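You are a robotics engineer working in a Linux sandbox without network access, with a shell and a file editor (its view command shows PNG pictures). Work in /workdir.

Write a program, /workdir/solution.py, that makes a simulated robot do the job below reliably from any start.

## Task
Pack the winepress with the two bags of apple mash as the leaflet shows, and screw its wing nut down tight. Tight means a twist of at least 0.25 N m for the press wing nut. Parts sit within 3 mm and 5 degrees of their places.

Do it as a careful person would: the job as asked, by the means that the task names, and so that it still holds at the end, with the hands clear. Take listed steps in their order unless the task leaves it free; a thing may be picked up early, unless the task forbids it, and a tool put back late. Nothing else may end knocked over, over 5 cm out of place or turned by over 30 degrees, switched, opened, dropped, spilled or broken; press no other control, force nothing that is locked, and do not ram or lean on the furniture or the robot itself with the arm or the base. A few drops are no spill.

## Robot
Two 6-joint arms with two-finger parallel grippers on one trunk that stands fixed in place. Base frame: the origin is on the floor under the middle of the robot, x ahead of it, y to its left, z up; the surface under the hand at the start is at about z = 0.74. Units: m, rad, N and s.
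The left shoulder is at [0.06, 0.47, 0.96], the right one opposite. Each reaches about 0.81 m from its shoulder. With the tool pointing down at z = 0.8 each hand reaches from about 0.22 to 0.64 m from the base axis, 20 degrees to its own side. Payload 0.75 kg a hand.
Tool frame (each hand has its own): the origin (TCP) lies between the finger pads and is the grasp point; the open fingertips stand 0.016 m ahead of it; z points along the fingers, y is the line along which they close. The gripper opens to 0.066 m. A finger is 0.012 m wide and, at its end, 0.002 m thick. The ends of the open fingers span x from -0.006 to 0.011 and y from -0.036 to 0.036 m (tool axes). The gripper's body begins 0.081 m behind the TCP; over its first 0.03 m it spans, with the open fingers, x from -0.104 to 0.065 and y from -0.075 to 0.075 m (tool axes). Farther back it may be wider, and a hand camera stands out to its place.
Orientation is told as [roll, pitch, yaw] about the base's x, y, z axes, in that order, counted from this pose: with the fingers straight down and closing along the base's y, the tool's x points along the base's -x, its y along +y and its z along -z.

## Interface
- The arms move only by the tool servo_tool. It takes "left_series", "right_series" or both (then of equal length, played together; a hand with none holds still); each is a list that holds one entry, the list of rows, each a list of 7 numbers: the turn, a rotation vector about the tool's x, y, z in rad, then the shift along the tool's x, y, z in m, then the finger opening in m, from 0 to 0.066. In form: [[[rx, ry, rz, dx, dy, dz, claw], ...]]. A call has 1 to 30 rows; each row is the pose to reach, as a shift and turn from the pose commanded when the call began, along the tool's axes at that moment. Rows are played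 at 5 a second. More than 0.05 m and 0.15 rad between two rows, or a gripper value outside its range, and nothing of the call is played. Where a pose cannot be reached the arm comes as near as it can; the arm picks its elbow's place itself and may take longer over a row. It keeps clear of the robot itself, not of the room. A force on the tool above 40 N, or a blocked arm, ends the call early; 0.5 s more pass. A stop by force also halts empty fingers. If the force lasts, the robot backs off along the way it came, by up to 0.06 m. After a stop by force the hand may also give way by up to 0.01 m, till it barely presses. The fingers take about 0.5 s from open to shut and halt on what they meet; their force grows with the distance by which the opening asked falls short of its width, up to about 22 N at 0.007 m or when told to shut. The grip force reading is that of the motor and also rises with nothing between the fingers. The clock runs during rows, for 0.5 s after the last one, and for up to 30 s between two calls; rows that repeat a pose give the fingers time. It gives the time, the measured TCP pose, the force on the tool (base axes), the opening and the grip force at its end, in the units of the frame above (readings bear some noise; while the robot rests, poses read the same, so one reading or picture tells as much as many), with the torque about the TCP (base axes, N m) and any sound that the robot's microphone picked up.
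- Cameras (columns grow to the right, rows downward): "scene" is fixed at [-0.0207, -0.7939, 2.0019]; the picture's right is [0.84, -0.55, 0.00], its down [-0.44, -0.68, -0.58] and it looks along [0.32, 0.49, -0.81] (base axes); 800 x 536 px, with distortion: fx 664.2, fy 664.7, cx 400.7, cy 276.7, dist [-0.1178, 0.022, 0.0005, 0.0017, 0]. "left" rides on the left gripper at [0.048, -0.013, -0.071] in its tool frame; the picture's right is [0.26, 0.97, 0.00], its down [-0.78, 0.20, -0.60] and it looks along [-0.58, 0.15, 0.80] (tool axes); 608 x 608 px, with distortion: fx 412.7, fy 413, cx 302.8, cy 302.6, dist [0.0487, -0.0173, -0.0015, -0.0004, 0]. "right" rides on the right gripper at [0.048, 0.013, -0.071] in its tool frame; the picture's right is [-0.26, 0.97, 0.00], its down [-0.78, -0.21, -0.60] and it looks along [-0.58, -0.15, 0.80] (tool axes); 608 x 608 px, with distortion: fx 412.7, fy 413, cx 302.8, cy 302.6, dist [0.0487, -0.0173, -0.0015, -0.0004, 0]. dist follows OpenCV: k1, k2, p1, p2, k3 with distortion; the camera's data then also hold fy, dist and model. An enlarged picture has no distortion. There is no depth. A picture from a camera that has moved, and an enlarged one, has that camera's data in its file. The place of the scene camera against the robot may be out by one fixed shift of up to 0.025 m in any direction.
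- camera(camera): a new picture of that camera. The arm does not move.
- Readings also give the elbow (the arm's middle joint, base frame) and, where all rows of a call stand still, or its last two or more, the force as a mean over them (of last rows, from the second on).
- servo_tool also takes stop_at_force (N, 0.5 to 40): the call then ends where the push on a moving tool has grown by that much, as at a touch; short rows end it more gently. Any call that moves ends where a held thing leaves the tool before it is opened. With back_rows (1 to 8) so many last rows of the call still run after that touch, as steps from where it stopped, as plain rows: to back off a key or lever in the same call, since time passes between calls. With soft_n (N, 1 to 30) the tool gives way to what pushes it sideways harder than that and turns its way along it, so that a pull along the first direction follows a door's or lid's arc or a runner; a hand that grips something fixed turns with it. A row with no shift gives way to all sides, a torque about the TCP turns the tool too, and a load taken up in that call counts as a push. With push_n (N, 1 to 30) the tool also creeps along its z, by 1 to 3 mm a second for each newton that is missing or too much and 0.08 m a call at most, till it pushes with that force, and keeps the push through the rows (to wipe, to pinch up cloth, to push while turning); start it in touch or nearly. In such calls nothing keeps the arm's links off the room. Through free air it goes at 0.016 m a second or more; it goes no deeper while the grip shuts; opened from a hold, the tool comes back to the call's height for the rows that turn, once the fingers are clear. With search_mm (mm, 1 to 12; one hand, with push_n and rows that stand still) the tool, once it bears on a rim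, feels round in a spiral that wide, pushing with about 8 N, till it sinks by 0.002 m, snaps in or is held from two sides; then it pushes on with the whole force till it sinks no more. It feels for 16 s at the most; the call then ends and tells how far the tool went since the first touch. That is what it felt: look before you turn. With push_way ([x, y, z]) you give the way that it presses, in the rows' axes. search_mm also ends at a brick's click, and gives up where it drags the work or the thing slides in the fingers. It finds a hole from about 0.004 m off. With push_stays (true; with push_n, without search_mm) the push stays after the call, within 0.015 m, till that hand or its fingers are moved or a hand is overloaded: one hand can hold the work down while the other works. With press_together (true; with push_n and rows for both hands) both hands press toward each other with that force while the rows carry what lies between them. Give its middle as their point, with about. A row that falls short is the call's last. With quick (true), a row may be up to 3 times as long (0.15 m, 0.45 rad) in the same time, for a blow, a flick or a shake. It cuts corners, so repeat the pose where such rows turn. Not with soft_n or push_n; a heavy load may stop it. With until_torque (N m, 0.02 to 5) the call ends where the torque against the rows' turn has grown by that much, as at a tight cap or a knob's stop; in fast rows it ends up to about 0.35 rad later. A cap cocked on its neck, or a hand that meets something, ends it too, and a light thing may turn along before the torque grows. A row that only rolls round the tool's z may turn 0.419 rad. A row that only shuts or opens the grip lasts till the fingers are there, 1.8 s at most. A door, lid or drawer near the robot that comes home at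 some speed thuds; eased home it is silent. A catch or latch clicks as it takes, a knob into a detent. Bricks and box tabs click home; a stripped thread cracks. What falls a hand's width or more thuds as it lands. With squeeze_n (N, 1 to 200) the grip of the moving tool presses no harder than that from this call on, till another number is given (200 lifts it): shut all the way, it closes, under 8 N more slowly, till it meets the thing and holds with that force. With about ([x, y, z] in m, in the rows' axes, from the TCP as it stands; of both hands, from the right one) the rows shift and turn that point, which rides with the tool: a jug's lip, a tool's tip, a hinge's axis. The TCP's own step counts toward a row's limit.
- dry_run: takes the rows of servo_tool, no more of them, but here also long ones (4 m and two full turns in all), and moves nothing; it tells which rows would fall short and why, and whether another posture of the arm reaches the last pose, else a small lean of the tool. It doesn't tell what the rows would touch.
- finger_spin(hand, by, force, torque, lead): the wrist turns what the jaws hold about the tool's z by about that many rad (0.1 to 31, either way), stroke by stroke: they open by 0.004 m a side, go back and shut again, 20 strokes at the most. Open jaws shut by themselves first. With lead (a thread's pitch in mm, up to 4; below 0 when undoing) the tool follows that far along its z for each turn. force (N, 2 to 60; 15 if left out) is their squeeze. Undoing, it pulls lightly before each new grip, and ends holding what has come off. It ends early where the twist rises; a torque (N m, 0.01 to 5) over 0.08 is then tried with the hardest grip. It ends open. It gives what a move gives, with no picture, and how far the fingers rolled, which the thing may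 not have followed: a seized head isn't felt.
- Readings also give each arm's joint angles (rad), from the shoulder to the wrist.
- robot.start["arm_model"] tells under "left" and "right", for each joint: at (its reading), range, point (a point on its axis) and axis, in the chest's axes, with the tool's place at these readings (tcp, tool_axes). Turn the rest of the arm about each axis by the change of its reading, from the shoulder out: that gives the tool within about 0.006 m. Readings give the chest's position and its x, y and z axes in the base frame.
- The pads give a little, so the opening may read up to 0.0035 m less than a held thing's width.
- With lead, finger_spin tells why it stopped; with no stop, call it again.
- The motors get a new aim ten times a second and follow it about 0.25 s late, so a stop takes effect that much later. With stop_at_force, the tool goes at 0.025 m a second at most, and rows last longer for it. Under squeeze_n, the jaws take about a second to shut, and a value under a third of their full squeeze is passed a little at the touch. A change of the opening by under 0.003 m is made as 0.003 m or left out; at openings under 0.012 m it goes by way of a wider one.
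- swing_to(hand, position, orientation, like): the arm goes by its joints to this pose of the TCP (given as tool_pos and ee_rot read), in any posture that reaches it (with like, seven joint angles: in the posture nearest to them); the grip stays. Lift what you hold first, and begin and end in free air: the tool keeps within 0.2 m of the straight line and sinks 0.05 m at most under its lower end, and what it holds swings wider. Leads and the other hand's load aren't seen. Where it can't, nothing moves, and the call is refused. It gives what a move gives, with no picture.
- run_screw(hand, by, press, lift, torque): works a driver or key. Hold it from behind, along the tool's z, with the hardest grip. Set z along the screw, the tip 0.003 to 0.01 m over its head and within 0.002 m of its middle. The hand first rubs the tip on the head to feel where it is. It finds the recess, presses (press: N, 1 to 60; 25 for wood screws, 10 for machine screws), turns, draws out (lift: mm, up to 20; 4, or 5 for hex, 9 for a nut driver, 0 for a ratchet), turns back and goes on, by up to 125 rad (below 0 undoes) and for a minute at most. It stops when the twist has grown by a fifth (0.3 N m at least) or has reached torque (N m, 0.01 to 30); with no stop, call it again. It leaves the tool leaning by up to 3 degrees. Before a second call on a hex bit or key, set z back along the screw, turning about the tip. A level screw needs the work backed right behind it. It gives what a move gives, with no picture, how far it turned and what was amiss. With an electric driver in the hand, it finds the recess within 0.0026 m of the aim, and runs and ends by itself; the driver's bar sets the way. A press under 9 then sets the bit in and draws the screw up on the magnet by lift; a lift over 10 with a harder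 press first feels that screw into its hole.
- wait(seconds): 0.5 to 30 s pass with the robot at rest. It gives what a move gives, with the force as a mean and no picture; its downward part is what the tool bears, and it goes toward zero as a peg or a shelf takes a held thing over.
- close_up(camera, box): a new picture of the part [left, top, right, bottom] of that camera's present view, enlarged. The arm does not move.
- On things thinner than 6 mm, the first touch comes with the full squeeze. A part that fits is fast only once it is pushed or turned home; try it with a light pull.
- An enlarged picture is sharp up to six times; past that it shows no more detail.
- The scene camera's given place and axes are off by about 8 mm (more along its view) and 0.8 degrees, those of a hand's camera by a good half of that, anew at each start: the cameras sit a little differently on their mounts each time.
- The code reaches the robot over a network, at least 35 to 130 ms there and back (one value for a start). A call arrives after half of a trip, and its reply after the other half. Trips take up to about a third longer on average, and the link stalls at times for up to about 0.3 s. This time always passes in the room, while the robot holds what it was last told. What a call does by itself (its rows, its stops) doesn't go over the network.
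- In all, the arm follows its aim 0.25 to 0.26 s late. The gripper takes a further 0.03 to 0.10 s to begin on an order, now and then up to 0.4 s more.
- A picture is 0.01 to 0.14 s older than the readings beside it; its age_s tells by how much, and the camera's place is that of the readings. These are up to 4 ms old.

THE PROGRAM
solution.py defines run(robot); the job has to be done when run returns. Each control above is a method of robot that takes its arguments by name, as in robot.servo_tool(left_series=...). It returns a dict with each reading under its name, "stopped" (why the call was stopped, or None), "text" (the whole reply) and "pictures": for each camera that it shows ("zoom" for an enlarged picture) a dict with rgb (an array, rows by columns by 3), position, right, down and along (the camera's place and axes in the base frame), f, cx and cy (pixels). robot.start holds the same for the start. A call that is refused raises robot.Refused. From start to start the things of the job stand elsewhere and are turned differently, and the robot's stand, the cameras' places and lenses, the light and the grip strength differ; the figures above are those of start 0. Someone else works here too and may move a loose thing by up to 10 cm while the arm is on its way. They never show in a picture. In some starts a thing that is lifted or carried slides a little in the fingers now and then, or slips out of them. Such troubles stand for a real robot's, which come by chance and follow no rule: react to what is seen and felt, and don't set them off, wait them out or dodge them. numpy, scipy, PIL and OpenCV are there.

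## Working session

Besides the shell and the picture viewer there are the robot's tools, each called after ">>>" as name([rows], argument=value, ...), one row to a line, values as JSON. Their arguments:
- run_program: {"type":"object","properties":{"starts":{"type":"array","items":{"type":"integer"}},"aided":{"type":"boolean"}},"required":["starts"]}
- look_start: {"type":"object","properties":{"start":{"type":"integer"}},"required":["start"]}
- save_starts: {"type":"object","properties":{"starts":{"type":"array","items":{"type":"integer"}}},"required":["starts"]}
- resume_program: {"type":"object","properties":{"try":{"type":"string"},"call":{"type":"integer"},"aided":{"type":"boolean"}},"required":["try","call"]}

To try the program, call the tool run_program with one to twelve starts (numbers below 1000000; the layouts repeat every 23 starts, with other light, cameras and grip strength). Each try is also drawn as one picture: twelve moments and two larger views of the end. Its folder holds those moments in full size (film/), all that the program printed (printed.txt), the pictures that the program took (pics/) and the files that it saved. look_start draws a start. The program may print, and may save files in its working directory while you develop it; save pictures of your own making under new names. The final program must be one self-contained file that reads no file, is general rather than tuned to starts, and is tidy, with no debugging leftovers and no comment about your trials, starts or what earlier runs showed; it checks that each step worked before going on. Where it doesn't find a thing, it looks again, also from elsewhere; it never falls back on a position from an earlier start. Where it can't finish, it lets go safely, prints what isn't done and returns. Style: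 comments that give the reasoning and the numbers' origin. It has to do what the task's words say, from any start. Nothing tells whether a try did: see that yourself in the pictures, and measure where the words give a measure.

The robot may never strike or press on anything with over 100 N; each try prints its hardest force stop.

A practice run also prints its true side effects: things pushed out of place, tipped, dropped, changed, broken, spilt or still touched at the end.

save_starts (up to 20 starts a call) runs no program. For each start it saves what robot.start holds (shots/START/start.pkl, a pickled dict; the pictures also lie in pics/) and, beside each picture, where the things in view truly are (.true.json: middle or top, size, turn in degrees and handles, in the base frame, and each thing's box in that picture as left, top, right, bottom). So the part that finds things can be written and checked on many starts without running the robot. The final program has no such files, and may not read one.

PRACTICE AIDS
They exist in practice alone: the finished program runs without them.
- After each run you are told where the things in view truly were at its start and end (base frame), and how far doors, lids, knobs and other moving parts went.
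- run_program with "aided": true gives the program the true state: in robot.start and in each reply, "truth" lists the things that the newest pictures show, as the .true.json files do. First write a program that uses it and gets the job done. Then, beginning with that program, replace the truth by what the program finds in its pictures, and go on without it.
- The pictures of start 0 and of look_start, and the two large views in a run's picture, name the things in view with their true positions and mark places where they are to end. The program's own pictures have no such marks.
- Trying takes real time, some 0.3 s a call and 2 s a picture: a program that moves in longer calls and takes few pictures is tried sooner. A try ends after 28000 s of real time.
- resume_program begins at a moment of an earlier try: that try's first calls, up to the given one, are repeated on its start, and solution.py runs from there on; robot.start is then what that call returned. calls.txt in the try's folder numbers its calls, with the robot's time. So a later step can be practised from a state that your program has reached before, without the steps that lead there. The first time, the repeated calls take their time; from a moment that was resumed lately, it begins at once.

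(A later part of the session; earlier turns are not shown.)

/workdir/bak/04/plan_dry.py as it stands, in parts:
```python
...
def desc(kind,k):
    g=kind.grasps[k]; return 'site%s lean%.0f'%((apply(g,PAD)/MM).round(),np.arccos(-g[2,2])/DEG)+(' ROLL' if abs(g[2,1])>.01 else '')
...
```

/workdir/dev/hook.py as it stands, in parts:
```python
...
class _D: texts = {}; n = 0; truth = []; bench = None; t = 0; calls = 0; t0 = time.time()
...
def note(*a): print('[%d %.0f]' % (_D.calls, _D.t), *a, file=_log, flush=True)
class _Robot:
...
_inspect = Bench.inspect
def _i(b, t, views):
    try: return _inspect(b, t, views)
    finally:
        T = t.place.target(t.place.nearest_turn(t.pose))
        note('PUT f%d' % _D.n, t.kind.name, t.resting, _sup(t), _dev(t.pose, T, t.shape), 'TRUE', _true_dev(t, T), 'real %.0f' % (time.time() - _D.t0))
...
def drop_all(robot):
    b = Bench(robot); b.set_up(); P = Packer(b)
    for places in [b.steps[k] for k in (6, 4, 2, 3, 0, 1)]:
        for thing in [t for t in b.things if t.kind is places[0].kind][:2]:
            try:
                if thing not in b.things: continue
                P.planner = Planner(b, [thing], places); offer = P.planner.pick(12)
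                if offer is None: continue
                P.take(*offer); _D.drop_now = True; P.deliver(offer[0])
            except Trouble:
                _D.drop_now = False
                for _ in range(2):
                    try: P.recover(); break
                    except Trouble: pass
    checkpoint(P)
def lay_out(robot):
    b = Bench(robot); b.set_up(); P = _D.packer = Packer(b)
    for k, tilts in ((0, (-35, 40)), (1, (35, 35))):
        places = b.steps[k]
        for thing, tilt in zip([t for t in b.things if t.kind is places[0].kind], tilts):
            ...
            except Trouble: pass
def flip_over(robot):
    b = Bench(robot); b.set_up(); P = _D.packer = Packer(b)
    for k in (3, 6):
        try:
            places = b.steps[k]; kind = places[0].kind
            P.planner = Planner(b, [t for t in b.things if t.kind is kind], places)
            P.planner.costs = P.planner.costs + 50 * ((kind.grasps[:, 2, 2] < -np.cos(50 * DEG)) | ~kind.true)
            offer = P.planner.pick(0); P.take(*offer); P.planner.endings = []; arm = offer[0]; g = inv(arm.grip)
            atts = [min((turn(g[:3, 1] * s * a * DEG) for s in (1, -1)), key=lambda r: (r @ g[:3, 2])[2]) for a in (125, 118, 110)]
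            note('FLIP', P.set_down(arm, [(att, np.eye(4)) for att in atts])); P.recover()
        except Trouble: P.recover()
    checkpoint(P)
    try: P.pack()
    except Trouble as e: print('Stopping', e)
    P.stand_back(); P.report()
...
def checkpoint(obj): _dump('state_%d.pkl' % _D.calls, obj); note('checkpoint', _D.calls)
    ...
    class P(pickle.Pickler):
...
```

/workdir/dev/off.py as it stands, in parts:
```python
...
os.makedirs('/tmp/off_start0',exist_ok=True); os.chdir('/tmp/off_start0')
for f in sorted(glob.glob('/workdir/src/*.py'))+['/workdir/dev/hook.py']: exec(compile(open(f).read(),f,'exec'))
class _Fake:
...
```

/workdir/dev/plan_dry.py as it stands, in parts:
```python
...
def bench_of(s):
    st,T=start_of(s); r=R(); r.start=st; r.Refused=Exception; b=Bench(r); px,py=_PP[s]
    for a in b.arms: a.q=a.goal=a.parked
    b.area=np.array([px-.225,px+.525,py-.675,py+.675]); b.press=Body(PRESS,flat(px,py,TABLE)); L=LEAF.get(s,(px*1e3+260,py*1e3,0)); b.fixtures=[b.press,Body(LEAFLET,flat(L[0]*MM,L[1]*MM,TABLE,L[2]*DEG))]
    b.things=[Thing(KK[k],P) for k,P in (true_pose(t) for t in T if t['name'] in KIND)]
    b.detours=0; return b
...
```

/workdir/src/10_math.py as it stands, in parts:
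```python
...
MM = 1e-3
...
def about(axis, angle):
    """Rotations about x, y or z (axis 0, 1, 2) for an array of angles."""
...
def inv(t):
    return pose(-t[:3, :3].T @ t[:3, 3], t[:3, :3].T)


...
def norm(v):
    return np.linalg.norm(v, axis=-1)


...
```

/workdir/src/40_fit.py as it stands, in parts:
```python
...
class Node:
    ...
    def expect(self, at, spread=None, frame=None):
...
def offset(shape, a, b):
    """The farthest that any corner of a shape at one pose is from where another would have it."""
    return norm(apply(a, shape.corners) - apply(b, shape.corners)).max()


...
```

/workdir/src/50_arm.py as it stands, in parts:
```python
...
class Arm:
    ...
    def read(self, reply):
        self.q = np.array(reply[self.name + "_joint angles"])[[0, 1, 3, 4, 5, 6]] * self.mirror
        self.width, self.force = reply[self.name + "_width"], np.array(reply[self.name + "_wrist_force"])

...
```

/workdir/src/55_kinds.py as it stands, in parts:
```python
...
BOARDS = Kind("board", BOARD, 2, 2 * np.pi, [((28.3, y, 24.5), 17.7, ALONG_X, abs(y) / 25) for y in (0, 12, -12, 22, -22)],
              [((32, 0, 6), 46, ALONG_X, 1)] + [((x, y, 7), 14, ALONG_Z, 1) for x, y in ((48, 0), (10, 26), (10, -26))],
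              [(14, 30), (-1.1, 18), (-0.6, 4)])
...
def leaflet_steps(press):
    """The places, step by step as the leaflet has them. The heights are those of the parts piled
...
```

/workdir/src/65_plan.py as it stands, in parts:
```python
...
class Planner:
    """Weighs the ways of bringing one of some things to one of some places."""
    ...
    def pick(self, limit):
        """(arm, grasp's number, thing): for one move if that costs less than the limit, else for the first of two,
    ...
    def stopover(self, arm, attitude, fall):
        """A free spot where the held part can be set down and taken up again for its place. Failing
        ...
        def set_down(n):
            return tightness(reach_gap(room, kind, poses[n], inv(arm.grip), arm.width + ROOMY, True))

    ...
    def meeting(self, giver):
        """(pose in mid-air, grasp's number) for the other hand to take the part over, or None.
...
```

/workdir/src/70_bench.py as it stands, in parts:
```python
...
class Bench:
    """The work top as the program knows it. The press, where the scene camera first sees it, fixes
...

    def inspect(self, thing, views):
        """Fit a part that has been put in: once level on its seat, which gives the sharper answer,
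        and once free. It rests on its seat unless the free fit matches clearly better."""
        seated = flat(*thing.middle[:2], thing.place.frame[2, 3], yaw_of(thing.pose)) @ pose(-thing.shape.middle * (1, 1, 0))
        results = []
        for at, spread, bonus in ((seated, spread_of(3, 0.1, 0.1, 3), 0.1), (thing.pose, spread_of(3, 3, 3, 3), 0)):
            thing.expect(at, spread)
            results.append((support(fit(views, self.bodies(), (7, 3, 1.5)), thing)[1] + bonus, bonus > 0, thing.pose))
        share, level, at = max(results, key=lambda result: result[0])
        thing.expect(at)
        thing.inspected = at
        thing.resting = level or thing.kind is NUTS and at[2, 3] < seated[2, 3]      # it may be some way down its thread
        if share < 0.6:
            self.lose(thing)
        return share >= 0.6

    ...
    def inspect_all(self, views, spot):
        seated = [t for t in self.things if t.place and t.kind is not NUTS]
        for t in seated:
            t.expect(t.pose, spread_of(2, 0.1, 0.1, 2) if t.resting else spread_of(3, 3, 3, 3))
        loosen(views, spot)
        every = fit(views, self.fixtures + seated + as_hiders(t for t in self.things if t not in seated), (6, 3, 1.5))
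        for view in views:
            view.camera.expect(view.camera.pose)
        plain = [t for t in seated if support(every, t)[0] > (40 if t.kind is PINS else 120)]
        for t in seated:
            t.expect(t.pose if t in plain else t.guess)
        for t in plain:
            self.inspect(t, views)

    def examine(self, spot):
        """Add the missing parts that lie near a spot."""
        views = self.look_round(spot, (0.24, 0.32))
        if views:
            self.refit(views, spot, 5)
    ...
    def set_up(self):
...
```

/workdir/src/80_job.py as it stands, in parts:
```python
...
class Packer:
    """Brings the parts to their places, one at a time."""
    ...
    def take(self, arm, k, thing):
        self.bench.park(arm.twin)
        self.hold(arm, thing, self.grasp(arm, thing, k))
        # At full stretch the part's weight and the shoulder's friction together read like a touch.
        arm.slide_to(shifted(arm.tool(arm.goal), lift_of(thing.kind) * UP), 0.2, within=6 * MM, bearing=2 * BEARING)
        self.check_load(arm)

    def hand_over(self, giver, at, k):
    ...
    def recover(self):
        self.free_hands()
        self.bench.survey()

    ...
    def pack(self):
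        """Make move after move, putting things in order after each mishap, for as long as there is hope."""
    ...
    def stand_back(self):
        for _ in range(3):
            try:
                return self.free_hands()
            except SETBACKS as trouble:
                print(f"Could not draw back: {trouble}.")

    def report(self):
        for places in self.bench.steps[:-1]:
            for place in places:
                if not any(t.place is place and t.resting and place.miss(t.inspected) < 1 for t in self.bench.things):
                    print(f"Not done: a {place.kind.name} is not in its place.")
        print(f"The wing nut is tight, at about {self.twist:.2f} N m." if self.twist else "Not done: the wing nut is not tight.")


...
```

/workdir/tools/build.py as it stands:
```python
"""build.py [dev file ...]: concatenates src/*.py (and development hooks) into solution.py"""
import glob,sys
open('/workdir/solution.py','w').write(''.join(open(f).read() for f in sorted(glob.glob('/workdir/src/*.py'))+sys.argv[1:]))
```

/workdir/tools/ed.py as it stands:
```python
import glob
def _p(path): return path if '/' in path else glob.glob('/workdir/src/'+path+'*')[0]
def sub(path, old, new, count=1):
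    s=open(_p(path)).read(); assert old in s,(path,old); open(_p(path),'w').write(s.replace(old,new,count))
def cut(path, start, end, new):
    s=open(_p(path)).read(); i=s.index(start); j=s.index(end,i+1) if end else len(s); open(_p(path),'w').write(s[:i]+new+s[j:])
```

```bash
cd /workdir && python3 - <<'E'
import sys; sys.path.insert(0,'/workdir/tools')
from ed import *
sub('70','''        for t in plain:
            self.inspect(t, views)
''','''        for t in plain:
            self.inspect(t, views, self.buried(t))

    def buried(self, thing):
        offsets = (t.middle - thing.middle for t in self.things if t.place and t.resting)
        return any(offset[2] > MM and norm(offset[:2]) < 44 * MM for offset in offsets)
'''.replace('offsets','gaps').replace('offset','gap'))
sub('70','''    def inspect(self, thing, views):
        """Fit a part that has been put in: once level on its seat, which gives the sharper answer,
        and once free. It rests on its seat unless the free fit matches clearly better."""''','''    def inspect(self, thing, views, buried=False):
        """Fit a part that has been put in: once level on its seat, which gives the sharper answer,
        and once free. It rests on its seat unless the free fit matches clearly better. One that is
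        `buried` under others can't have gone; if it matches poorly, it lies in their shadow."""''')
sub('70','''        share, level, at = max(results, key=lambda result: result[0])
        thing.expect(at)
''','''        share, level, at = max(results, key=lambda result: result[0])
        if share < 0.6 and buried:
            thing.expect(thing.inspected)
            return True
        thing.expect(at)
''')
sub('dev/hook.py','def _i(b, t, views):\n    try: return _inspect(b, t, views)','def _i(b, t, views, *a):\n    try: return _inspect(b, t, views, *a)')
cut('dev/hook.py','def flip_over(robot):','    checkpoint(P)\n    try: P.pack()\n    except Trouble as e: print(\'Stopping\', e)\n    P.stand_back(); P.report()\ndef finish','''def flip_over(robot):
    b = Bench(robot); b.set_up(); P = _D.packer = Packer(b); kind = BOARDS
    try:
        P.planner = Planner(b, [t for t in b.things if t.kind is kind], b.steps[3])
        offer = P.planner.pick(0); P.take(*offer); P.planner.endings = []; arm = offer[0]
        usual, lean = kind.usual, leaning
        kind.usual = (kind.grasps[:, 2, 2] > 0.85) & kind.true; globals()['leaning'] = lambda tools, most: np.zeros(len(tools))
        try: m = P.planner.meeting(arm)
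        finally: kind.usual = usual; globals()['leaning'] = lean
        note('FLIP meeting', m and m[0][:3, 3])
        if m: P.hand_over(arm, *m); note('FLIP', P.set_down(arm.twin, [(about(0, np.pi), np.eye(4))]))
        P.recover()
    except Trouble: P.recover()
''')
E
grep -n "gaps = (t.middle" -B2 -A2 src/70_bench.py
cat > /tmp/flipdry.py <<'E'
exec(open('/workdir/dev/plan_dry.py').read().split("if __name__")[0])
for s in (3,7,11,13,16):
    b=bench_of(s); b.steps=leaflet_steps(b.press.pose); kind=BOARDS
    pl=Planner(b,[t for t in b.things if t.kind is kind],b.steps[3]); arm,k,t=pl.pick(0); pl.endings=[]
    arm.load,arm.grip,arm.width=t,inv(kind.grasps[k]),kind.widths[k]
    usual,lean=kind.usual,leaning; kind.usual=(kind.grasps[:,2,2]>.85)&kind.true; leaning=lambda tools,most:np.zeros(len(tools))
    m=pl.meeting(arm); kind.usual=usual; leaning=lean
    if not m: print(s,None); continue
    arm.load=None; o=arm.twin; o.load,o.grip,o.width=t,inv(kind.grasps[m[1]]),kind.widths[m[1]]; t.pose=m[0]
    at=pl.stopover(o,about(0,np.pi),np.eye(4)); print(s,arm.name,m[0][:3,3],desc(kind,m[1]),None if at is None else at[:3,3])
E
python3 /tmp/flipdry.py 2>&1 | tail
```

```text
291-
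292-    def buried(self, thing):
293:        gaps = (t.middle - thing.middle for t in self.things if t.place and t.resting)
294-        return any(gap[2] > MM and norm(gap[:2]) < 44 * MM for gap in gaps)
295-
3 left [ 0.37 -0.14  0.89] site[32.  0.  6.] z[-0.   -0.14  0.99] x[0.  1.  0.1] [ 0.44 -0.22  0.77]
7 left [ 0.37 -0.14  0.89] site[32.  0.  6.] z[-0.   -0.14  0.99] x[0.  1.  0.1] [ 0.31 -0.16  0.77]
11 left [ 0.37 -0.14  0.89] site[32.  0.  6.] z[-0.   -0.14  0.99] x[0.  1.  0.1] [ 0.33 -0.2   0.77]
13 left [ 0.37 -0.14  0.89] site[32.  0.  6.] z[-0.   -0.14  0.99] x[0.  1.  0.1] [ 0.36 -0.1   0.77]
16 left [ 0.37 -0.14  0.89] site[32.  0.  6.] z[-0.   -0.14  0.99] x[0.  1.  0.1] [ 0.45 -0.14  0.77]
```

```bash
cd /workdir && python3 tools/build.py dev/hook.py && wc -l solution.py && df -h . | tail -1
```

```text
3066 solution.py
/dev/vda        252G   47G   35G  57% /
```

>>> run_program(starts=[280,281,282,283,284,285,286,287,288,16103,16107,16111])

```text
start 280: the program ran to its end; ended at 1808 s after 1228 calls; force stops 0; side effects: none; picture: runs/046_start280/film.png
truly, at the start (base frame, m): apple mash bag middle [0.337, 0.039, 0.774], turned 159.0 degrees; basket half middle [0.589, -0.053, 0.785], turned -66.0 degrees; locking pin middle [0.331, -0.259, 0.768], turned -107.0 degrees; press board middle [0.545, 0.103, 0.755], turned -23.0 degrees; press block middle [0.51, -0.582, 0.751], turned 40.0 degrees; press block middle [0.647, -0.42, 0.751], turned -102.0 degrees; apple mash bag middle [0.287, 0.211, 0.774], turned -90.0 degrees; basket half middle [0.55, -0.395, 0.785], turned 90.0 degrees; locking pin middle [0.316, -0.308, 0.768], turned -107.0 degrees; press board middle [0.568, 0.245, 0.755], turned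 71.0 degrees; press block middle [0.376, -0.544, 0.751], turned -84.0 degrees; press block middle [0.307, -0.468, 0.751], turned 53.0 degrees; press wing nut middle [0.459, -0.325, 0.757], turned 79.0 degrees; pin holder middle [0.323, -0.284, 0.755], turned -107.0 degrees
truly, at the end (base frame, m): apple mash bag middle [0.42, -0.15, 0.838], turned 90.0 degrees; basket half middle [0.486, -0.149, 0.841], turned -90.0 degrees; locking pin middle [0.451, -0.225, 0.884], turned 89.0 degrees; press board middle [0.479, -0.15, 0.887], turned -90.0 degrees; press block middle [0.422, -0.151, 0.935], turned -89.0 degrees; press block middle [0.478, -0.151, 0.935], turned -90.0 degrees; basket half middle [0.415, -0.15, 0.841], turned 91.0 degrees; locking pin middle [0.45, -0.074, 0.884], turned 90.0 degrees; press board middle [0.421, -0.149, 0.887], turned 90.0 degrees; press block middle [0.45, -0.122, 0.913], turned -180.0 degrees; press block middle [0.449, -0.178, 0.913], turned 179.0 degrees; press wing nut middle [0.45, -0.15, 0.963], turned 86.0 degrees; pin holder middle [0.323, -0.283, 0.755], turned -107.0 degrees
The wing nut is tight, at about 0.41 N m.

start 281: the program ran to its end; ended at 2037 s after 1373 calls; force stops 0; side effects: none; picture: runs/046_start281/film.png
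truly, at the start (base frame, m): apple mash bag middle [0.393, 0.115, 0.774], turned -157.0 degrees; basket half middle [0.508, 0.254, 0.785], turned 29.0 degrees; locking pin middle [0.342, -0.1, 0.768], turned -81.0 degrees; press board middle [0.351, 0.393, 0.755], turned 140.0 degrees; press block middle [0.323, -0.421, 0.751], turned -102.0 degrees; press block middle [0.407, -0.398, 0.751], turned 16.0 degrees; apple mash bag middle [0.34, 0.214, 0.774], turned 166.0 degrees; basket half middle [0.622, -0.002, 0.785], turned -97.0 degrees; locking pin middle [0.35, -0.151, 0.768], turned -81.0 degrees; press board middle [0.646, 0.406, 0.755], turned 113.0 degrees; press block middle [0.443, -0.288, 0.751], turned 180.0 degrees; press block middle [0.563, -0.431, 0.751], turned 127.0 degrees; press wing nut middle [0.729, -0.328, 0.757], turned 75.0 degrees; pin holder middle [0.346, -0.125, 0.755], turned -81.0 degrees
truly, at the end (base frame, m): apple mash bag middle [0.53, 0.0, 0.838], turned -91.0 degrees; basket half middle [0.466, 0.0, 0.841], turned 90.0 degrees; locking pin middle [0.501, 0.075, 0.884], turned -91.0 degrees; press board middle [0.529, 0.001, 0.887], turned -90.0 degrees; press block middle [0.499, -0.029, 0.913], turned 178.0 degrees; press block middle [0.472, -0.001, 0.935], turned -89.0 degrees; apple mash bag middle [0.468, -0.001, 0.838], turned 89.0 degrees; basket half middle [0.537, 0.0, 0.841], turned -90.0 degrees; locking pin middle [0.502, -0.076, 0.884], turned 89.0 degrees; press board middle [0.472, 0.001, 0.887], turned 89.0 degrees; press block middle [0.527, 0.0, 0.935], turned -91.0 degrees; press block middle [0.5, 0.028, 0.913], turned 180.0 degrees; press wing nut middle [0.5, 0.0, 0.963], turned 43.0 degrees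; pin holder middle [0.347, -0.125, 0.755], turned -81.0 degrees
Trying again: the right arm was stopped: stopped in row 10 (right hand): the arm was blocked; the commanded pose is now the measured one.
The wing nut is tight, at about 0.42 N m.

start 282: the program ran to its end; ended at 2060 s after 1345 calls; force stops 0; side effects: none; picture: runs/046_start282/film.png
truly, at the start (base frame, m): apple mash bag middle [0.412, -0.059, 0.774], turned -4.0 degrees; basket half middle [0.569, 0.13, 0.785], turned 74.0 degrees; locking pin middle [0.405, -0.207, 0.768], turned -102.0 degrees; press board middle [0.392, 0.067, 0.755], turned -95.0 degrees; press block middle [0.368, -0.35, 0.751], turned -111.0 degrees; press block middle [0.716, -0.209, 0.751], turned -120.0 degrees; apple mash bag middle [0.713, 0.318, 0.774], turned -169.0 degrees; basket half middle [0.573, -0.441, 0.785], turned 91.0 degrees; locking pin middle [0.395, -0.258, 0.768], turned -102.0 degrees; press board middle [0.433, 0.247, 0.755], turned -170.0 degrees; press block middle [0.486, -0.532, 0.751], turned -101.0 degrees; press block middle [0.452, -0.406, 0.751], turned -139.0 degrees; press wing nut middle [0.54, -0.233, 0.757], turned -179.0 degrees; pin holder middle [0.4, -0.233, 0.755], turned -102.0 degrees
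truly, at the end (base frame, m): apple mash bag middle [0.519, -0.1, 0.838], turned 90.0 degrees; basket half middle [0.585, -0.099, 0.841], turned -90.0 degrees; locking pin middle [0.549, -0.175, 0.884], turned -91.0 degrees; press board middle [0.578, -0.1, 0.887], turned -91.0 degrees; press block middle [0.55, -0.127, 0.913], turned -1.0 degrees; press block middle [0.578, -0.099, 0.935], turned -89.0 degrees; apple mash bag middle [0.581, -0.099, 0.838], turned -90.0 degrees; basket half middle [0.515, -0.099, 0.841], turned 90.0 degrees; locking pin middle [0.55, -0.024, 0.884], turned 90.0 degrees; press board middle [0.522, -0.1, 0.887], turned 90.0 degrees; press block middle [0.55, -0.072, 0.913], turned 179.0 degrees; press block middle [0.523, -0.1, 0.935], turned 90.0 degrees; press wing nut middle [0.55, -0.1, 0.963], turned -169.0 degrees
Trying again: the basket half is not where it was.
The wing nut is tight, at about 0.47 N m.

start 283: the program ran to its end; ended at 1827 s after 1165 calls; force stops 0; side effects: none; picture: runs/046_start283/film.png
truly, at the start (base frame, m): apple mash bag middle [0.316, -0.009, 0.774], turned 1.0 degrees; basket half middle [0.571, 0.132, 0.785], turned 164.0 degrees; locking pin middle [0.315, -0.27, 0.768], turned -113.0 degrees; press board middle [0.413, 0.328, 0.755], turned -90.0 degrees; press block middle [0.335, -0.614, 0.751], turned -105.0 degrees; press block middle [0.538, -0.604, 0.751], turned -43.0 degrees; apple mash bag middle [0.393, 0.055, 0.774], turned 180.0 degrees; basket half middle [0.575, -0.293, 0.785], turned 41.0 degrees; locking pin middle [0.295, -0.318, 0.768], turned -113.0 degrees; press board middle [0.343, 0.167, 0.755], turned 143.0 degrees; press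 block middle [0.297, -0.476, 0.751], turned 157.0 degrees; press block middle [0.597, -0.505, 0.751], turned 139.0 degrees; press wing nut middle [0.429, -0.354, 0.757], turned -85.0 degrees; pin holder middle [0.305, -0.294, 0.755], turned -113.0 degrees
truly, at the end (base frame, m): apple mash bag middle [0.419, -0.15, 0.838], turned 89.0 degrees; basket half middle [0.414, -0.15, 0.841], turned 89.0 degrees; locking pin middle [0.449, -0.225, 0.884], turned 90.0 degrees; press board middle [0.421, -0.15, 0.887], turned 89.0 degrees; press block middle [0.451, -0.121, 0.913], turned 179.0 degrees; press block middle [0.422, -0.15, 0.935], turned 90.0 degrees; basket half middle [0.484, -0.149, 0.841], turned -90.0 degrees; locking pin middle [0.449, -0.075, 0.884], turned 92.0 degrees; press board middle [0.479, -0.15, 0.887], turned -91.0 degrees; press block middle [0.45, -0.177, 0.913], turned -1.0 degrees; press block middle [0.478, -0.15, 0.935], turned -89.0 degrees; press wing nut middle [0.45, -0.15, 0.963], turned 43.0 degrees; pin holder middle [0.306, -0.294, 0.755], turned -113.0 degrees
The wing nut is tight, at about 0.44 N m.

start 284: the program ran to its end; ended at 1949 s after 1266 calls; force stops 0; side effects: none; picture: runs/046_start284/film.png
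truly, at the start (base frame, m): apple mash bag middle [0.461, 0.085, 0.774], turned 71.0 degrees; basket half middle [0.625, 0.012, 0.785], turned 105.0 degrees; locking pin middle [0.375, -0.301, 0.768], turned -102.0 degrees; press board middle [0.353, 0.212, 0.755], turned -91.0 degrees; press block middle [0.294, -0.379, 0.751], turned -87.0 degrees; press block middle [0.378, -0.549, 0.751], turned -116.0 degrees; apple mash bag middle [0.378, -0.225, 0.774], turned -11.0 degrees; basket half middle [0.63, -0.568, 0.785], turned -166.0 degrees; locking pin middle [0.364, -0.352, 0.768], turned -102.0 degrees; press board middle [0.577, 0.275, 0.755], turned 109.0 degrees; press block middle [0.412, -0.448, 0.751], turned 154.0 degrees; press block middle [0.639, -0.31, 0.751], turned 49.0 degrees; press wing nut middle [0.468, -0.334, 0.757], turned 90.0 degrees; pin holder middle [0.37, -0.327, 0.755], turned -102.0 degrees
truly, at the end (base frame, m): apple mash bag middle [0.47, -0.15, 0.838], turned 90.0 degrees; basket half middle [0.465, -0.15, 0.841], turned 90.0 degrees; locking pin middle [0.5, -0.074, 0.884], turned 90.0 degrees; press board middle [0.471, -0.15, 0.887], turned 90.0 degrees; press block middle [0.501, -0.121, 0.913], turned 179.0 degrees; press block middle [0.528, -0.149, 0.935], turned -89.0 degrees; apple mash bag middle [0.532, -0.151, 0.838], turned -90.0 degrees; basket half middle [0.535, -0.15, 0.841], turned -90.0 degrees; locking pin middle [0.499, -0.225, 0.884], turned 90.0 degrees; press board middle [0.529, -0.151, 0.887], turned -90.0 degrees; press block middle [0.5, -0.177, 0.913], turned -1.0 degrees; press block middle [0.473, -0.15, 0.935], turned 90.0 degrees; press wing nut middle [0.5, -0.15, 0.963], turned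 42.0 degrees
Trying again: the right arm was stopped: stopped in row 5 (right hand): the held thing left the tool; the commanded pose is now the measured one.
The wing nut is tight, at about 0.41 N m.

start 285: the program ran to its end; ended at 2105 s after 1395 calls; force stops 0; side effects: none; picture: runs/046_start285/film.png
truly, at the start (base frame, m): apple mash bag middle [0.467, 0.164, 0.774], turned -113.0 degrees; basket half middle [0.623, 0.087, 0.785], turned -29.0 degrees; locking pin middle [0.434, -0.231, 0.768], turned -90.0 degrees; press board middle [0.426, 0.337, 0.755], turned -81.0 degrees; press block middle [0.475, -0.569, 0.751], turned -66.0 degrees; press block middle [0.5, -0.471, 0.751], turned 32.0 degrees; apple mash bag middle [0.391, -0.061, 0.774], turned 125.0 degrees; basket half middle [0.662, -0.47, 0.785], turned 20.0 degrees; locking pin middle [0.434, -0.283, 0.768], turned -90.0 degrees; press board middle [0.686, 0.258, 0.755], turned 1.0 degrees; press block middle [0.375, -0.496, 0.751], turned -85.0 degrees; press block middle [0.361, -0.232, 0.751], turned -112.0 degrees; press wing nut middle [0.608, -0.265, 0.757], turned 50.0 degrees; pin holder middle [0.434, -0.257, 0.755], turned -90.0 degrees
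truly, at the end (base frame, m): basket half middle [0.586, -0.099, 0.841], turned -90.0 degrees; locking pin middle [0.551, -0.024, 0.884], turned -89.0 degrees; press board middle [0.522, -0.099, 0.887], turned 90.0 degrees; press block middle [0.55, -0.128, 0.913], turned 179.0 degrees; press block middle [0.522, -0.1, 0.935], turned -90.0 degrees; apple mash bag middle [0.519, -0.101, 0.838], turned 90.0 degrees; basket half middle [0.514, -0.1, 0.841], turned 90.0 degrees; locking pin middle [0.55, -0.175, 0.884], turned 90.0 degrees; press board middle [0.579, -0.1, 0.887], turned -90.0 degrees; press block middle [0.551, -0.072, 0.913], turned 179.0 degrees; press block middle [0.578, -0.099, 0.935], turned -90.0 degrees; press wing nut middle [0.55, -0.1, 0.963], turned 44.0 degrees
The wing nut is tight, at about 0.41 N m.

start 286: the program ran to its end; ended at 1966 s after 1320 calls; force stops 0; side effects: none; picture: runs/046_start286/film.png
truly, at the start (base frame, m): apple mash bag middle [0.308, -0.018, 0.774], turned -134.0 degrees; basket half middle [0.603, 0.026, 0.785], turned -88.0 degrees; locking pin middle [0.36, -0.329, 0.768], turned -121.0 degrees; press board middle [0.327, 0.204, 0.755], turned -131.0 degrees; press block middle [0.417, -0.472, 0.751], turned 3.0 degrees; press block middle [0.379, -0.538, 0.751], turned 23.0 degrees; apple mash bag middle [0.462, 0.156, 0.774], turned 132.0 degrees; basket half middle [0.579, -0.236, 0.785], turned 93.0 degrees; locking pin middle [0.333, -0.373, 0.768], turned -121.0 degrees; press board middle [0.555, 0.276, 0.755], turned 28.0 degrees; press block middle [0.558, -0.473, 0.751], turned 27.0 degrees; press block middle [0.318, -0.221, 0.751], turned 77.0 degrees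; press wing nut middle [0.456, -0.309, 0.757], turned -81.0 degrees; pin holder middle [0.346, -0.351, 0.755], turned -121.0 degrees
truly, at the end (base frame, m): apple mash bag middle [0.481, -0.1, 0.838], turned -91.0 degrees; basket half middle [0.485, -0.1, 0.841], turned -91.0 degrees; locking pin middle [0.45, -0.024, 0.884], turned 90.0 degrees; press board middle [0.421, -0.1, 0.887], turned 90.0 degrees; press block middle [0.45, -0.128, 0.913], turned 179.0 degrees; press block middle [0.45, -0.072, 0.913], turned 179.0 degrees; apple mash bag middle [0.419, -0.099, 0.838], turned 91.0 degrees; basket half middle [0.414, -0.099, 0.841], turned 90.0 degrees; locking pin middle [0.449, -0.174, 0.884], turned -91.0 degrees; press board middle [0.478, -0.099, 0.887], turned -91.0 degrees; press block middle [0.422, -0.1, 0.935], turned 91.0 degrees; press block middle [0.478, -0.101, 0.935], turned 89.0 degrees; press wing nut middle [0.45, -0.1, 0.963], turned -138.0 degrees
Trying again: the block is not where it was.
The wing nut is tight, at about 0.46 N m.

start 287: the program ran to its end; ended at 2021 s after 1328 calls; force stops 0; side effects: none; picture: runs/046_start287/film.png
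truly, at the start (base frame, m): apple mash bag middle [0.304, -0.085, 0.774], turned 136.0 degrees; basket half middle [0.547, -0.022, 0.785], turned 57.0 degrees; locking pin middle [0.297, -0.331, 0.768], turned -82.0 degrees; press board middle [0.581, 0.219, 0.755], turned 167.0 degrees; press block middle [0.291, -0.542, 0.751], turned 96.0 degrees; press block middle [0.582, -0.467, 0.751], turned -24.0 degrees; apple mash bag middle [0.571, 0.112, 0.774], turned 4.0 degrees; basket half middle [0.626, -0.246, 0.785], turned 89.0 degrees; locking pin middle [0.305, -0.383, 0.768], turned -82.0 degrees; press board middle [0.444, 0.262, 0.755], turned 97.0 degrees; press block middle [0.558, -0.387, 0.751], turned 38.0 degrees; press block middle [0.421, -0.528, 0.751], turned -123.0 degrees; press wing nut middle [0.415, -0.349, 0.757], turned -97.0 degrees; pin holder middle [0.301, -0.357, 0.755], turned -82.0 degrees
truly, at the end (base frame, m): basket half middle [0.485, -0.15, 0.841], turned -91.0 degrees; locking pin middle [0.449, -0.224, 0.884], turned 89.0 degrees; press board middle [0.479, -0.15, 0.887], turned -90.0 degrees; press block middle [0.45, -0.122, 0.913], turned 0.0 degrees; press block middle [0.477, -0.149, 0.935], turned 91.0 degrees; basket half middle [0.414, -0.149, 0.841], turned 90.0 degrees; locking pin middle [0.45, -0.074, 0.884], turned 89.0 degrees; press board middle [0.421, -0.15, 0.887], turned 90.0 degrees; press block middle [0.422, -0.151, 0.935], turned 92.0 degrees; press block middle [0.45, -0.178, 0.913], turned -1.0 degrees; press wing nut middle [0.45, -0.15, 0.963], turned 65.0 degrees; pin holder middle [0.301, -0.357, 0.755], turned -82.0 degrees
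Trying again: the bag is not where it was.
The wing nut is tight, at about 0.42 N m.

start 288: the program ran to its end; ended at 2017 s after 1329 calls; force stops 0; side effects: none; picture: runs/046_start288/film.png
truly, at the start (base frame, m): apple mash bag middle [0.381, 0.069, 0.774], turned 90.0 degrees; basket half middle [0.675, 0.107, 0.785], turned -5.0 degrees; locking pin middle [0.357, -0.267, 0.768], turned -73.0 degrees; press board middle [0.395, 0.286, 0.755], turned -131.0 degrees; press block middle [0.512, -0.443, 0.751], turned -7.0 degrees; press block middle [0.471, -0.312, 0.751], turned 164.0 degrees; apple mash bag middle [0.494, 0.059, 0.774], turned -30.0 degrees; basket half middle [0.597, -0.187, 0.785], turned 69.0 degrees; locking pin middle [0.372, -0.316, 0.768], turned -73.0 degrees; press board middle [0.637, 0.207, 0.755], turned 24.0 degrees; press block middle [0.548, -0.531, 0.751], turned -150.0 degrees; press block middle [0.582, -0.336, 0.751], turned -140.0 degrees; press wing nut middle [0.364, -0.099, 0.757], turned 78.0 degrees; pin holder middle [0.364, -0.291, 0.755], turned -73.0 degrees
truly, at the end (base frame, m): apple mash bag middle [0.469, -0.1, 0.838], turned 90.0 degrees; basket half middle [0.535, -0.099, 0.841], turned -90.0 degrees; locking pin middle [0.5, -0.175, 0.884], turned 91.0 degrees; press board middle [0.471, -0.1, 0.887], turned 90.0 degrees; press block middle [0.472, -0.101, 0.935], turned -90.0 degrees; press block middle [0.5, -0.071, 0.913], turned -180.0 degrees; apple mash bag middle [0.533, -0.101, 0.838], turned -90.0 degrees; basket half middle [0.464, -0.1, 0.841], turned 90.0 degrees; locking pin middle [0.499, -0.024, 0.884], turned 88.0 degrees; press board middle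 [0.528, -0.1, 0.887], turned -91.0 degrees; press block middle [0.527, -0.099, 0.935], turned -90.0 degrees; press block middle [0.5, -0.128, 0.913], turned 180.0 degrees; press wing nut middle [0.5, -0.1, 0.963], turned 73.0 degrees
Trying again: the block is not where it was.
The wing nut is tight, at about 0.45 N m.

start 16103: the program ran to its end; ended at 10 s after 9 calls; force stops 0; side effects: none; picture: runs/046_start16103/film.png
truly, at the start (base frame, m): apple mash bag middle [0.602, 0.038, 0.774], turned 142.0 degrees; basket half middle [0.687, 0.254, 0.785], turned -19.0 degrees; locking pin middle [0.381, -0.305, 0.768], turned -72.0 degrees; press board middle [0.45, 0.258, 0.755], turned 169.0 degrees; press block middle [0.306, -0.361, 0.751], turned 86.0 degrees; press block middle [0.509, -0.523, 0.751], turned -176.0 degrees; apple mash bag middle [0.348, -0.115, 0.774], turned 72.0 degrees; basket half middle [0.609, -0.215, 0.785], turned -91.0 degrees; locking pin middle [0.397, -0.355, 0.768], turned -72.0 degrees; press board middle [0.372, 0.089, 0.755], turned 74.0 degrees; press block middle [0.42, -0.464, 0.751], turned 175.0 degrees; press block middle [0.654, -0.386, 0.751], turned -112.0 degrees; press wing nut middle [0.507, -0.305, 0.757], turned -98.0 degrees; pin holder middle [0.389, -0.33, 0.755], turned -72.0 degrees
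truly, at the end (base frame, m): apple mash bag middle [0.602, 0.038, 0.774], turned 142.0 degrees; basket half middle [0.687, 0.254, 0.785], turned -19.0 degrees; locking pin middle [0.381, -0.305, 0.768], turned -72.0 degrees; press board middle [0.45, 0.258, 0.755], turned 169.0 degrees; press block middle [0.306, -0.361, 0.751], turned 86.0 degrees; press block middle [0.509, -0.523, 0.751], turned -176.0 degrees; apple mash bag middle [0.348, -0.115, 0.774], turned 72.0 degrees; basket half middle [0.609, -0.215, 0.785], turned -91.0 degrees; locking pin middle [0.397, -0.355, 0.768], turned -72.0 degrees; press board middle [0.372, 0.089, 0.755], turned 74.0 degrees; press block middle [0.42, -0.464, 0.751], turned 175.0 degrees; press block middle [0.654, -0.386, 0.751], turned -112.0 degrees; press wing nut middle [0.507, -0.305, 0.757], turned -98.0 degrees

start 16107: the program ran to its end; ended at 2312 s after 1543 calls; force stops 0; side effects: none; picture: runs/046_start16107/film.png
truly, at the start (base frame, m): apple mash bag middle [0.316, -0.009, 0.774], turned 1.0 degrees; basket half middle [0.571, 0.132, 0.785], turned 164.0 degrees; locking pin middle [0.315, -0.27, 0.768], turned -113.0 degrees; press board middle [0.413, 0.329, 0.755], turned -90.0 degrees; press block middle [0.335, -0.614, 0.751], turned -105.0 degrees; press block middle [0.539, -0.604, 0.751], turned -43.0 degrees; apple mash bag middle [0.393, 0.055, 0.774], turned 180.0 degrees; basket half middle [0.575, -0.293, 0.785], turned 41.0 degrees; locking pin middle [0.295, -0.317, 0.768], turned -113.0 degrees; press board middle [0.343, 0.167, 0.755], turned 143.0 degrees; press block middle [0.297, -0.476, 0.751], turned 157.0 degrees; press block middle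 [0.597, -0.505, 0.751], turned 139.0 degrees; press wing nut middle [0.429, -0.353, 0.757], turned -85.0 degrees; pin holder middle [0.305, -0.294, 0.755], turned -113.0 degrees
truly, at the end (base frame, m): apple mash bag middle [0.418, -0.15, 0.838], turned 90.0 degrees; basket half middle [0.415, -0.15, 0.841], turned 89.0 degrees; locking pin middle [0.449, -0.225, 0.884], turned -91.0 degrees; press board middle [0.479, -0.149, 0.887], turned -90.0 degrees; press block middle [0.45, -0.178, 0.913], turned 179.0 degrees; press block middle [0.422, -0.152, 0.935], turned 91.0 degrees; apple mash bag middle [0.482, -0.15, 0.838], turned -89.0 degrees; basket half middle [0.486, -0.15, 0.841], turned -91.0 degrees; locking pin middle [0.451, -0.075, 0.884], turned 90.0 degrees; press board middle [0.421, -0.151, 0.887], turned 90.0 degrees; press block middle [0.45, -0.122, 0.913], turned 1.0 degrees; press block middle [0.478, -0.149, 0.935], turned -89.0 degrees; press wing nut middle [0.45, -0.15, 0.963], turned 63.0 degrees; pin holder middle [0.305, -0.294, 0.755], turned -113.0 degrees
Trying again: the basket half keeps catching on its way in.
Trying again: the basket half is not where it was.
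The wing nut is tight, at about 0.41 N m.

start 16111: the program ran to its end; ended at 2235 s after 1358 calls; force stops 0; side effects: none; picture: runs/046_start16111/film.png
truly, at the start (base frame, m): apple mash bag middle [0.304, -0.085, 0.774], turned 136.0 degrees; basket half middle [0.547, -0.022, 0.785], turned 57.0 degrees; locking pin middle [0.297, -0.331, 0.768], turned -82.0 degrees; press board middle [0.581, 0.219, 0.755], turned 167.0 degrees; press block middle [0.291, -0.542, 0.751], turned 96.0 degrees; press block middle [0.582, -0.467, 0.751], turned -24.0 degrees; apple mash bag middle [0.571, 0.112, 0.774], turned 4.0 degrees; basket half middle [0.626, -0.246, 0.785], turned 89.0 degrees; locking pin middle [0.305, -0.383, 0.768], turned -82.0 degrees; press board middle [0.444, 0.262, 0.755], turned 97.0 degrees; press block middle [0.558, -0.387, 0.751], turned 38.0 degrees; press block middle [0.421, -0.528, 0.751], turned -123.0 degrees; press wing nut middle [0.415, -0.349, 0.757], turned -97.0 degrees; pin holder middle [0.301, -0.357, 0.755], turned -82.0 degrees
truly, at the end (base frame, m): apple mash bag middle [0.482, -0.151, 0.838], turned -90.0 degrees; basket half middle [0.485, -0.15, 0.841], turned -90.0 degrees; locking pin middle [0.45, -0.226, 0.884], turned 90.0 degrees; press board middle [0.479, -0.15, 0.887], turned -90.0 degrees; press block middle [0.45, -0.178, 0.913], turned 0.0 degrees; press block middle [0.422, -0.151, 0.935], turned 91.0 degrees; apple mash bag middle [0.419, -0.149, 0.838], turned 90.0 degrees; basket half middle [0.414, -0.151, 0.841], turned 91.0 degrees; locking pin middle [0.449, -0.075, 0.884], turned 90.0 degrees; press board middle [0.421, -0.15, 0.887], turned 89.0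 degrees; press block middle [0.477, -0.149, 0.935], turned 91.0 degrees; press block middle [0.45, -0.122, 0.913], turned 0.0 degrees; press wing nut middle [0.45, -0.15, 0.963], turned -116.0 degrees; pin holder middle [0.301, -0.357, 0.755], turned -82.0 degrees
Trying again: the right arm was stopped: stopped in row 22 (right hand): the held thing left the tool; the commanded pose is now the measured one.
The wing nut is tight, at about 0.50 N m.
```

```bash
cd /workdir && cat tools/sum.sh && tools/sum.sh 046 2>&1 | cut -c1-220 | head -90; cat dev/hook.py | sed -n 1,400p | grep -n "flip_over" 
```

```text
#!/bin/bash
# summary of troubles per run of a batch
for d in /workdir/runs/$1_*; do echo "$(basename $d): $(tail -1 $d/log.txt) | picks $(grep -c PICK $d/log.txt) straight $(grep -c STRAIGHT $d/log.txt) tookoff $(grep -c 'TOOK OFF' $d/log.txt) setdown $(grep -c 'SET DOWN' $d/log.txt) shove $(grep -c SHOVED $d/log.txt)"; grep -E "TROUBLE|Traceback" $d/log.txt | sed 's/stopped in row.*hand)://; s/; the commanded.*//' | cut -c1-120 | head -${2:-8} | sed 's/^/      /'; done
046_start16103: [9 10] done real 8 cpu 1 | picks 0 straight 0 tookoff 0 setdown 0 shove 0
      [9 10] Traceback (most recent call last):
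046_start16107: [1543 2311] done real 1734 cpu 247 | picks 21 straight 3 tookoff 0 setdown 5 shove 0
      [471 697] TROUBLE f258 the basket half keeps catching on its way in
      [500 758] TROUBLE f277 the basket half is not where it was
046_start16111: [1358 2235] done real 1662 cpu 243 | picks 18 straight 0 tookoff 0 setdown 4 shove 0
      [281 464] TROUBLE disturbed
      [1049 1725] TROUBLE f510 the right arm was stopped:  the held thing left the tool
046_start280: [1228 1808] done real 1432 cpu 201 | picks 15 straight 1 tookoff 0 setdown 1 shove 0
046_start281: [1373 2037] done real 1513 cpu 192 | picks 15 straight 1 tookoff 0 setdown 1 shove 0
      [1075 1542] TROUBLE f453 the right arm was stopped:  the arm was blocked
046_start282: [1345 2059] done real 1597 cpu 204 | picks 18 straight 0 tookoff 0 setdown 4 shove 0
      [372 549] TROUBLE f169 the basket half is not where it was
046_start283: [1165 1827] done real 1458 cpu 202 | picks 14 straight 0 tookoff 0 setdown 1 shove 0
046_start284: [1266 1949] done real 1564 cpu 210 | picks 18 straight 0 tookoff 0 setdown 4 shove 0
      [257 408] TROUBLE f137 the right arm was stopped:  the held thing left the tool
      [1059 1594] TROUBLE f531 the right arm fell short of its goal
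046_start285: [1395 2105] done real 1597 cpu 217 | picks 18 straight 2 tookoff 0 setdown 3 shove 0
046_start286: [1320 1966] done real 1584 cpu 213 | picks 15 straight 0 tookoff 0 setdown 1 shove 0
      [809 1189] TROUBLE f360 the block is not where it was
046_start287: [1328 2021] done real 1599 cpu 231 | picks 17 straight 1 tookoff 0 setdown 2 shove 0
      [75 184] TROUBLE f101 the bag is not where it was
046_start288: [1329 2017] done real 1590 cpu 234 | picks 18 straight 1 tookoff 0 setdown 3 shove 0
      [964 1443] TROUBLE f432 the block is not where it was
254:def flip_over(robot):
350:        elif _RAW >= 16100: flip_over(robot)
```

```bash
cd /workdir && cat runs/046_start16103/printed.txt; tail -5 runs/046_start16103/log.txt | cut -c1-200; for s in 16107 16111; do grep -nE "HANDED|FLIP|TROUBLE|SOUND|LOSE|SET DOWN|MADE OUT" runs/046_start$s/log.txt | cut -c1-200 | head -20; done
```

```text
    slices_having_nans = np.isnan(arr[-1, ...])
                                  ~~~^^^^^^^^^
IndexError: index -1 is out of bounds for axis 0 with size 0

[9 10] done real 8 cpu 1
41:[72 164] FLIP meeting [ 0.37 -0.14  0.89]
47:[96 214] HANDED OVER
49:[104 235] LOSE board [ 0.31 -0.15  0.75]
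50:[104 235] SET DOWN True
51:[104 235] FLIP True
53:[118 258] MADE OUT f111 board [ 0.31 -0.15  0.76] up [-0.01  0.   -1.  ] err ?
168:[471 697] TROUBLE f258 the basket half keeps catching on its way in
172:[489 740] SET DOWN True
176:[500 758] LOSE basket half [ 0.35 -0.01  0.79]
177:[500 758] TROUBLE f277 the basket half is not where it was
180:[515 784] MADE OUT f312 basket half [0.41 0.06 0.79] up [0. 0. 1.] err ?
281:[807 1197] SET DOWN True
310:[900 1316] SET DOWN False
316:[919 1356] HANDED OVER
319:[929 1380] SET DOWN True
42:[74 176] FLIP meeting None
46:[84 195] SET DOWN True
81:[215 370] SET DOWN True
107:[281 464] TROUBLE disturbed
108:[288 474] LOSE basket half [ 0.56 -0.03  0.79]
110:[299 512] MADE OUT f183 basket half [ 0.61 -0.03  0.79] up [0. 0. 1.] err ?
141:[408 672] SET DOWN True
248:[724 1157] SET DOWN True
375:[1049 1725] TROUBLE f510 the right arm was stopped: stopped in row 22 (right hand): the held thing left the tool; the commanded pose is now the measured one
376:[1052 1729] LOSE wing nut [ 0.5  -0.39  0.8 ]
378:[1066 1753] MADE OUT f538 wing nut [ 0.49 -0.39  0.76] up [0. 0. 1.] err ?
```

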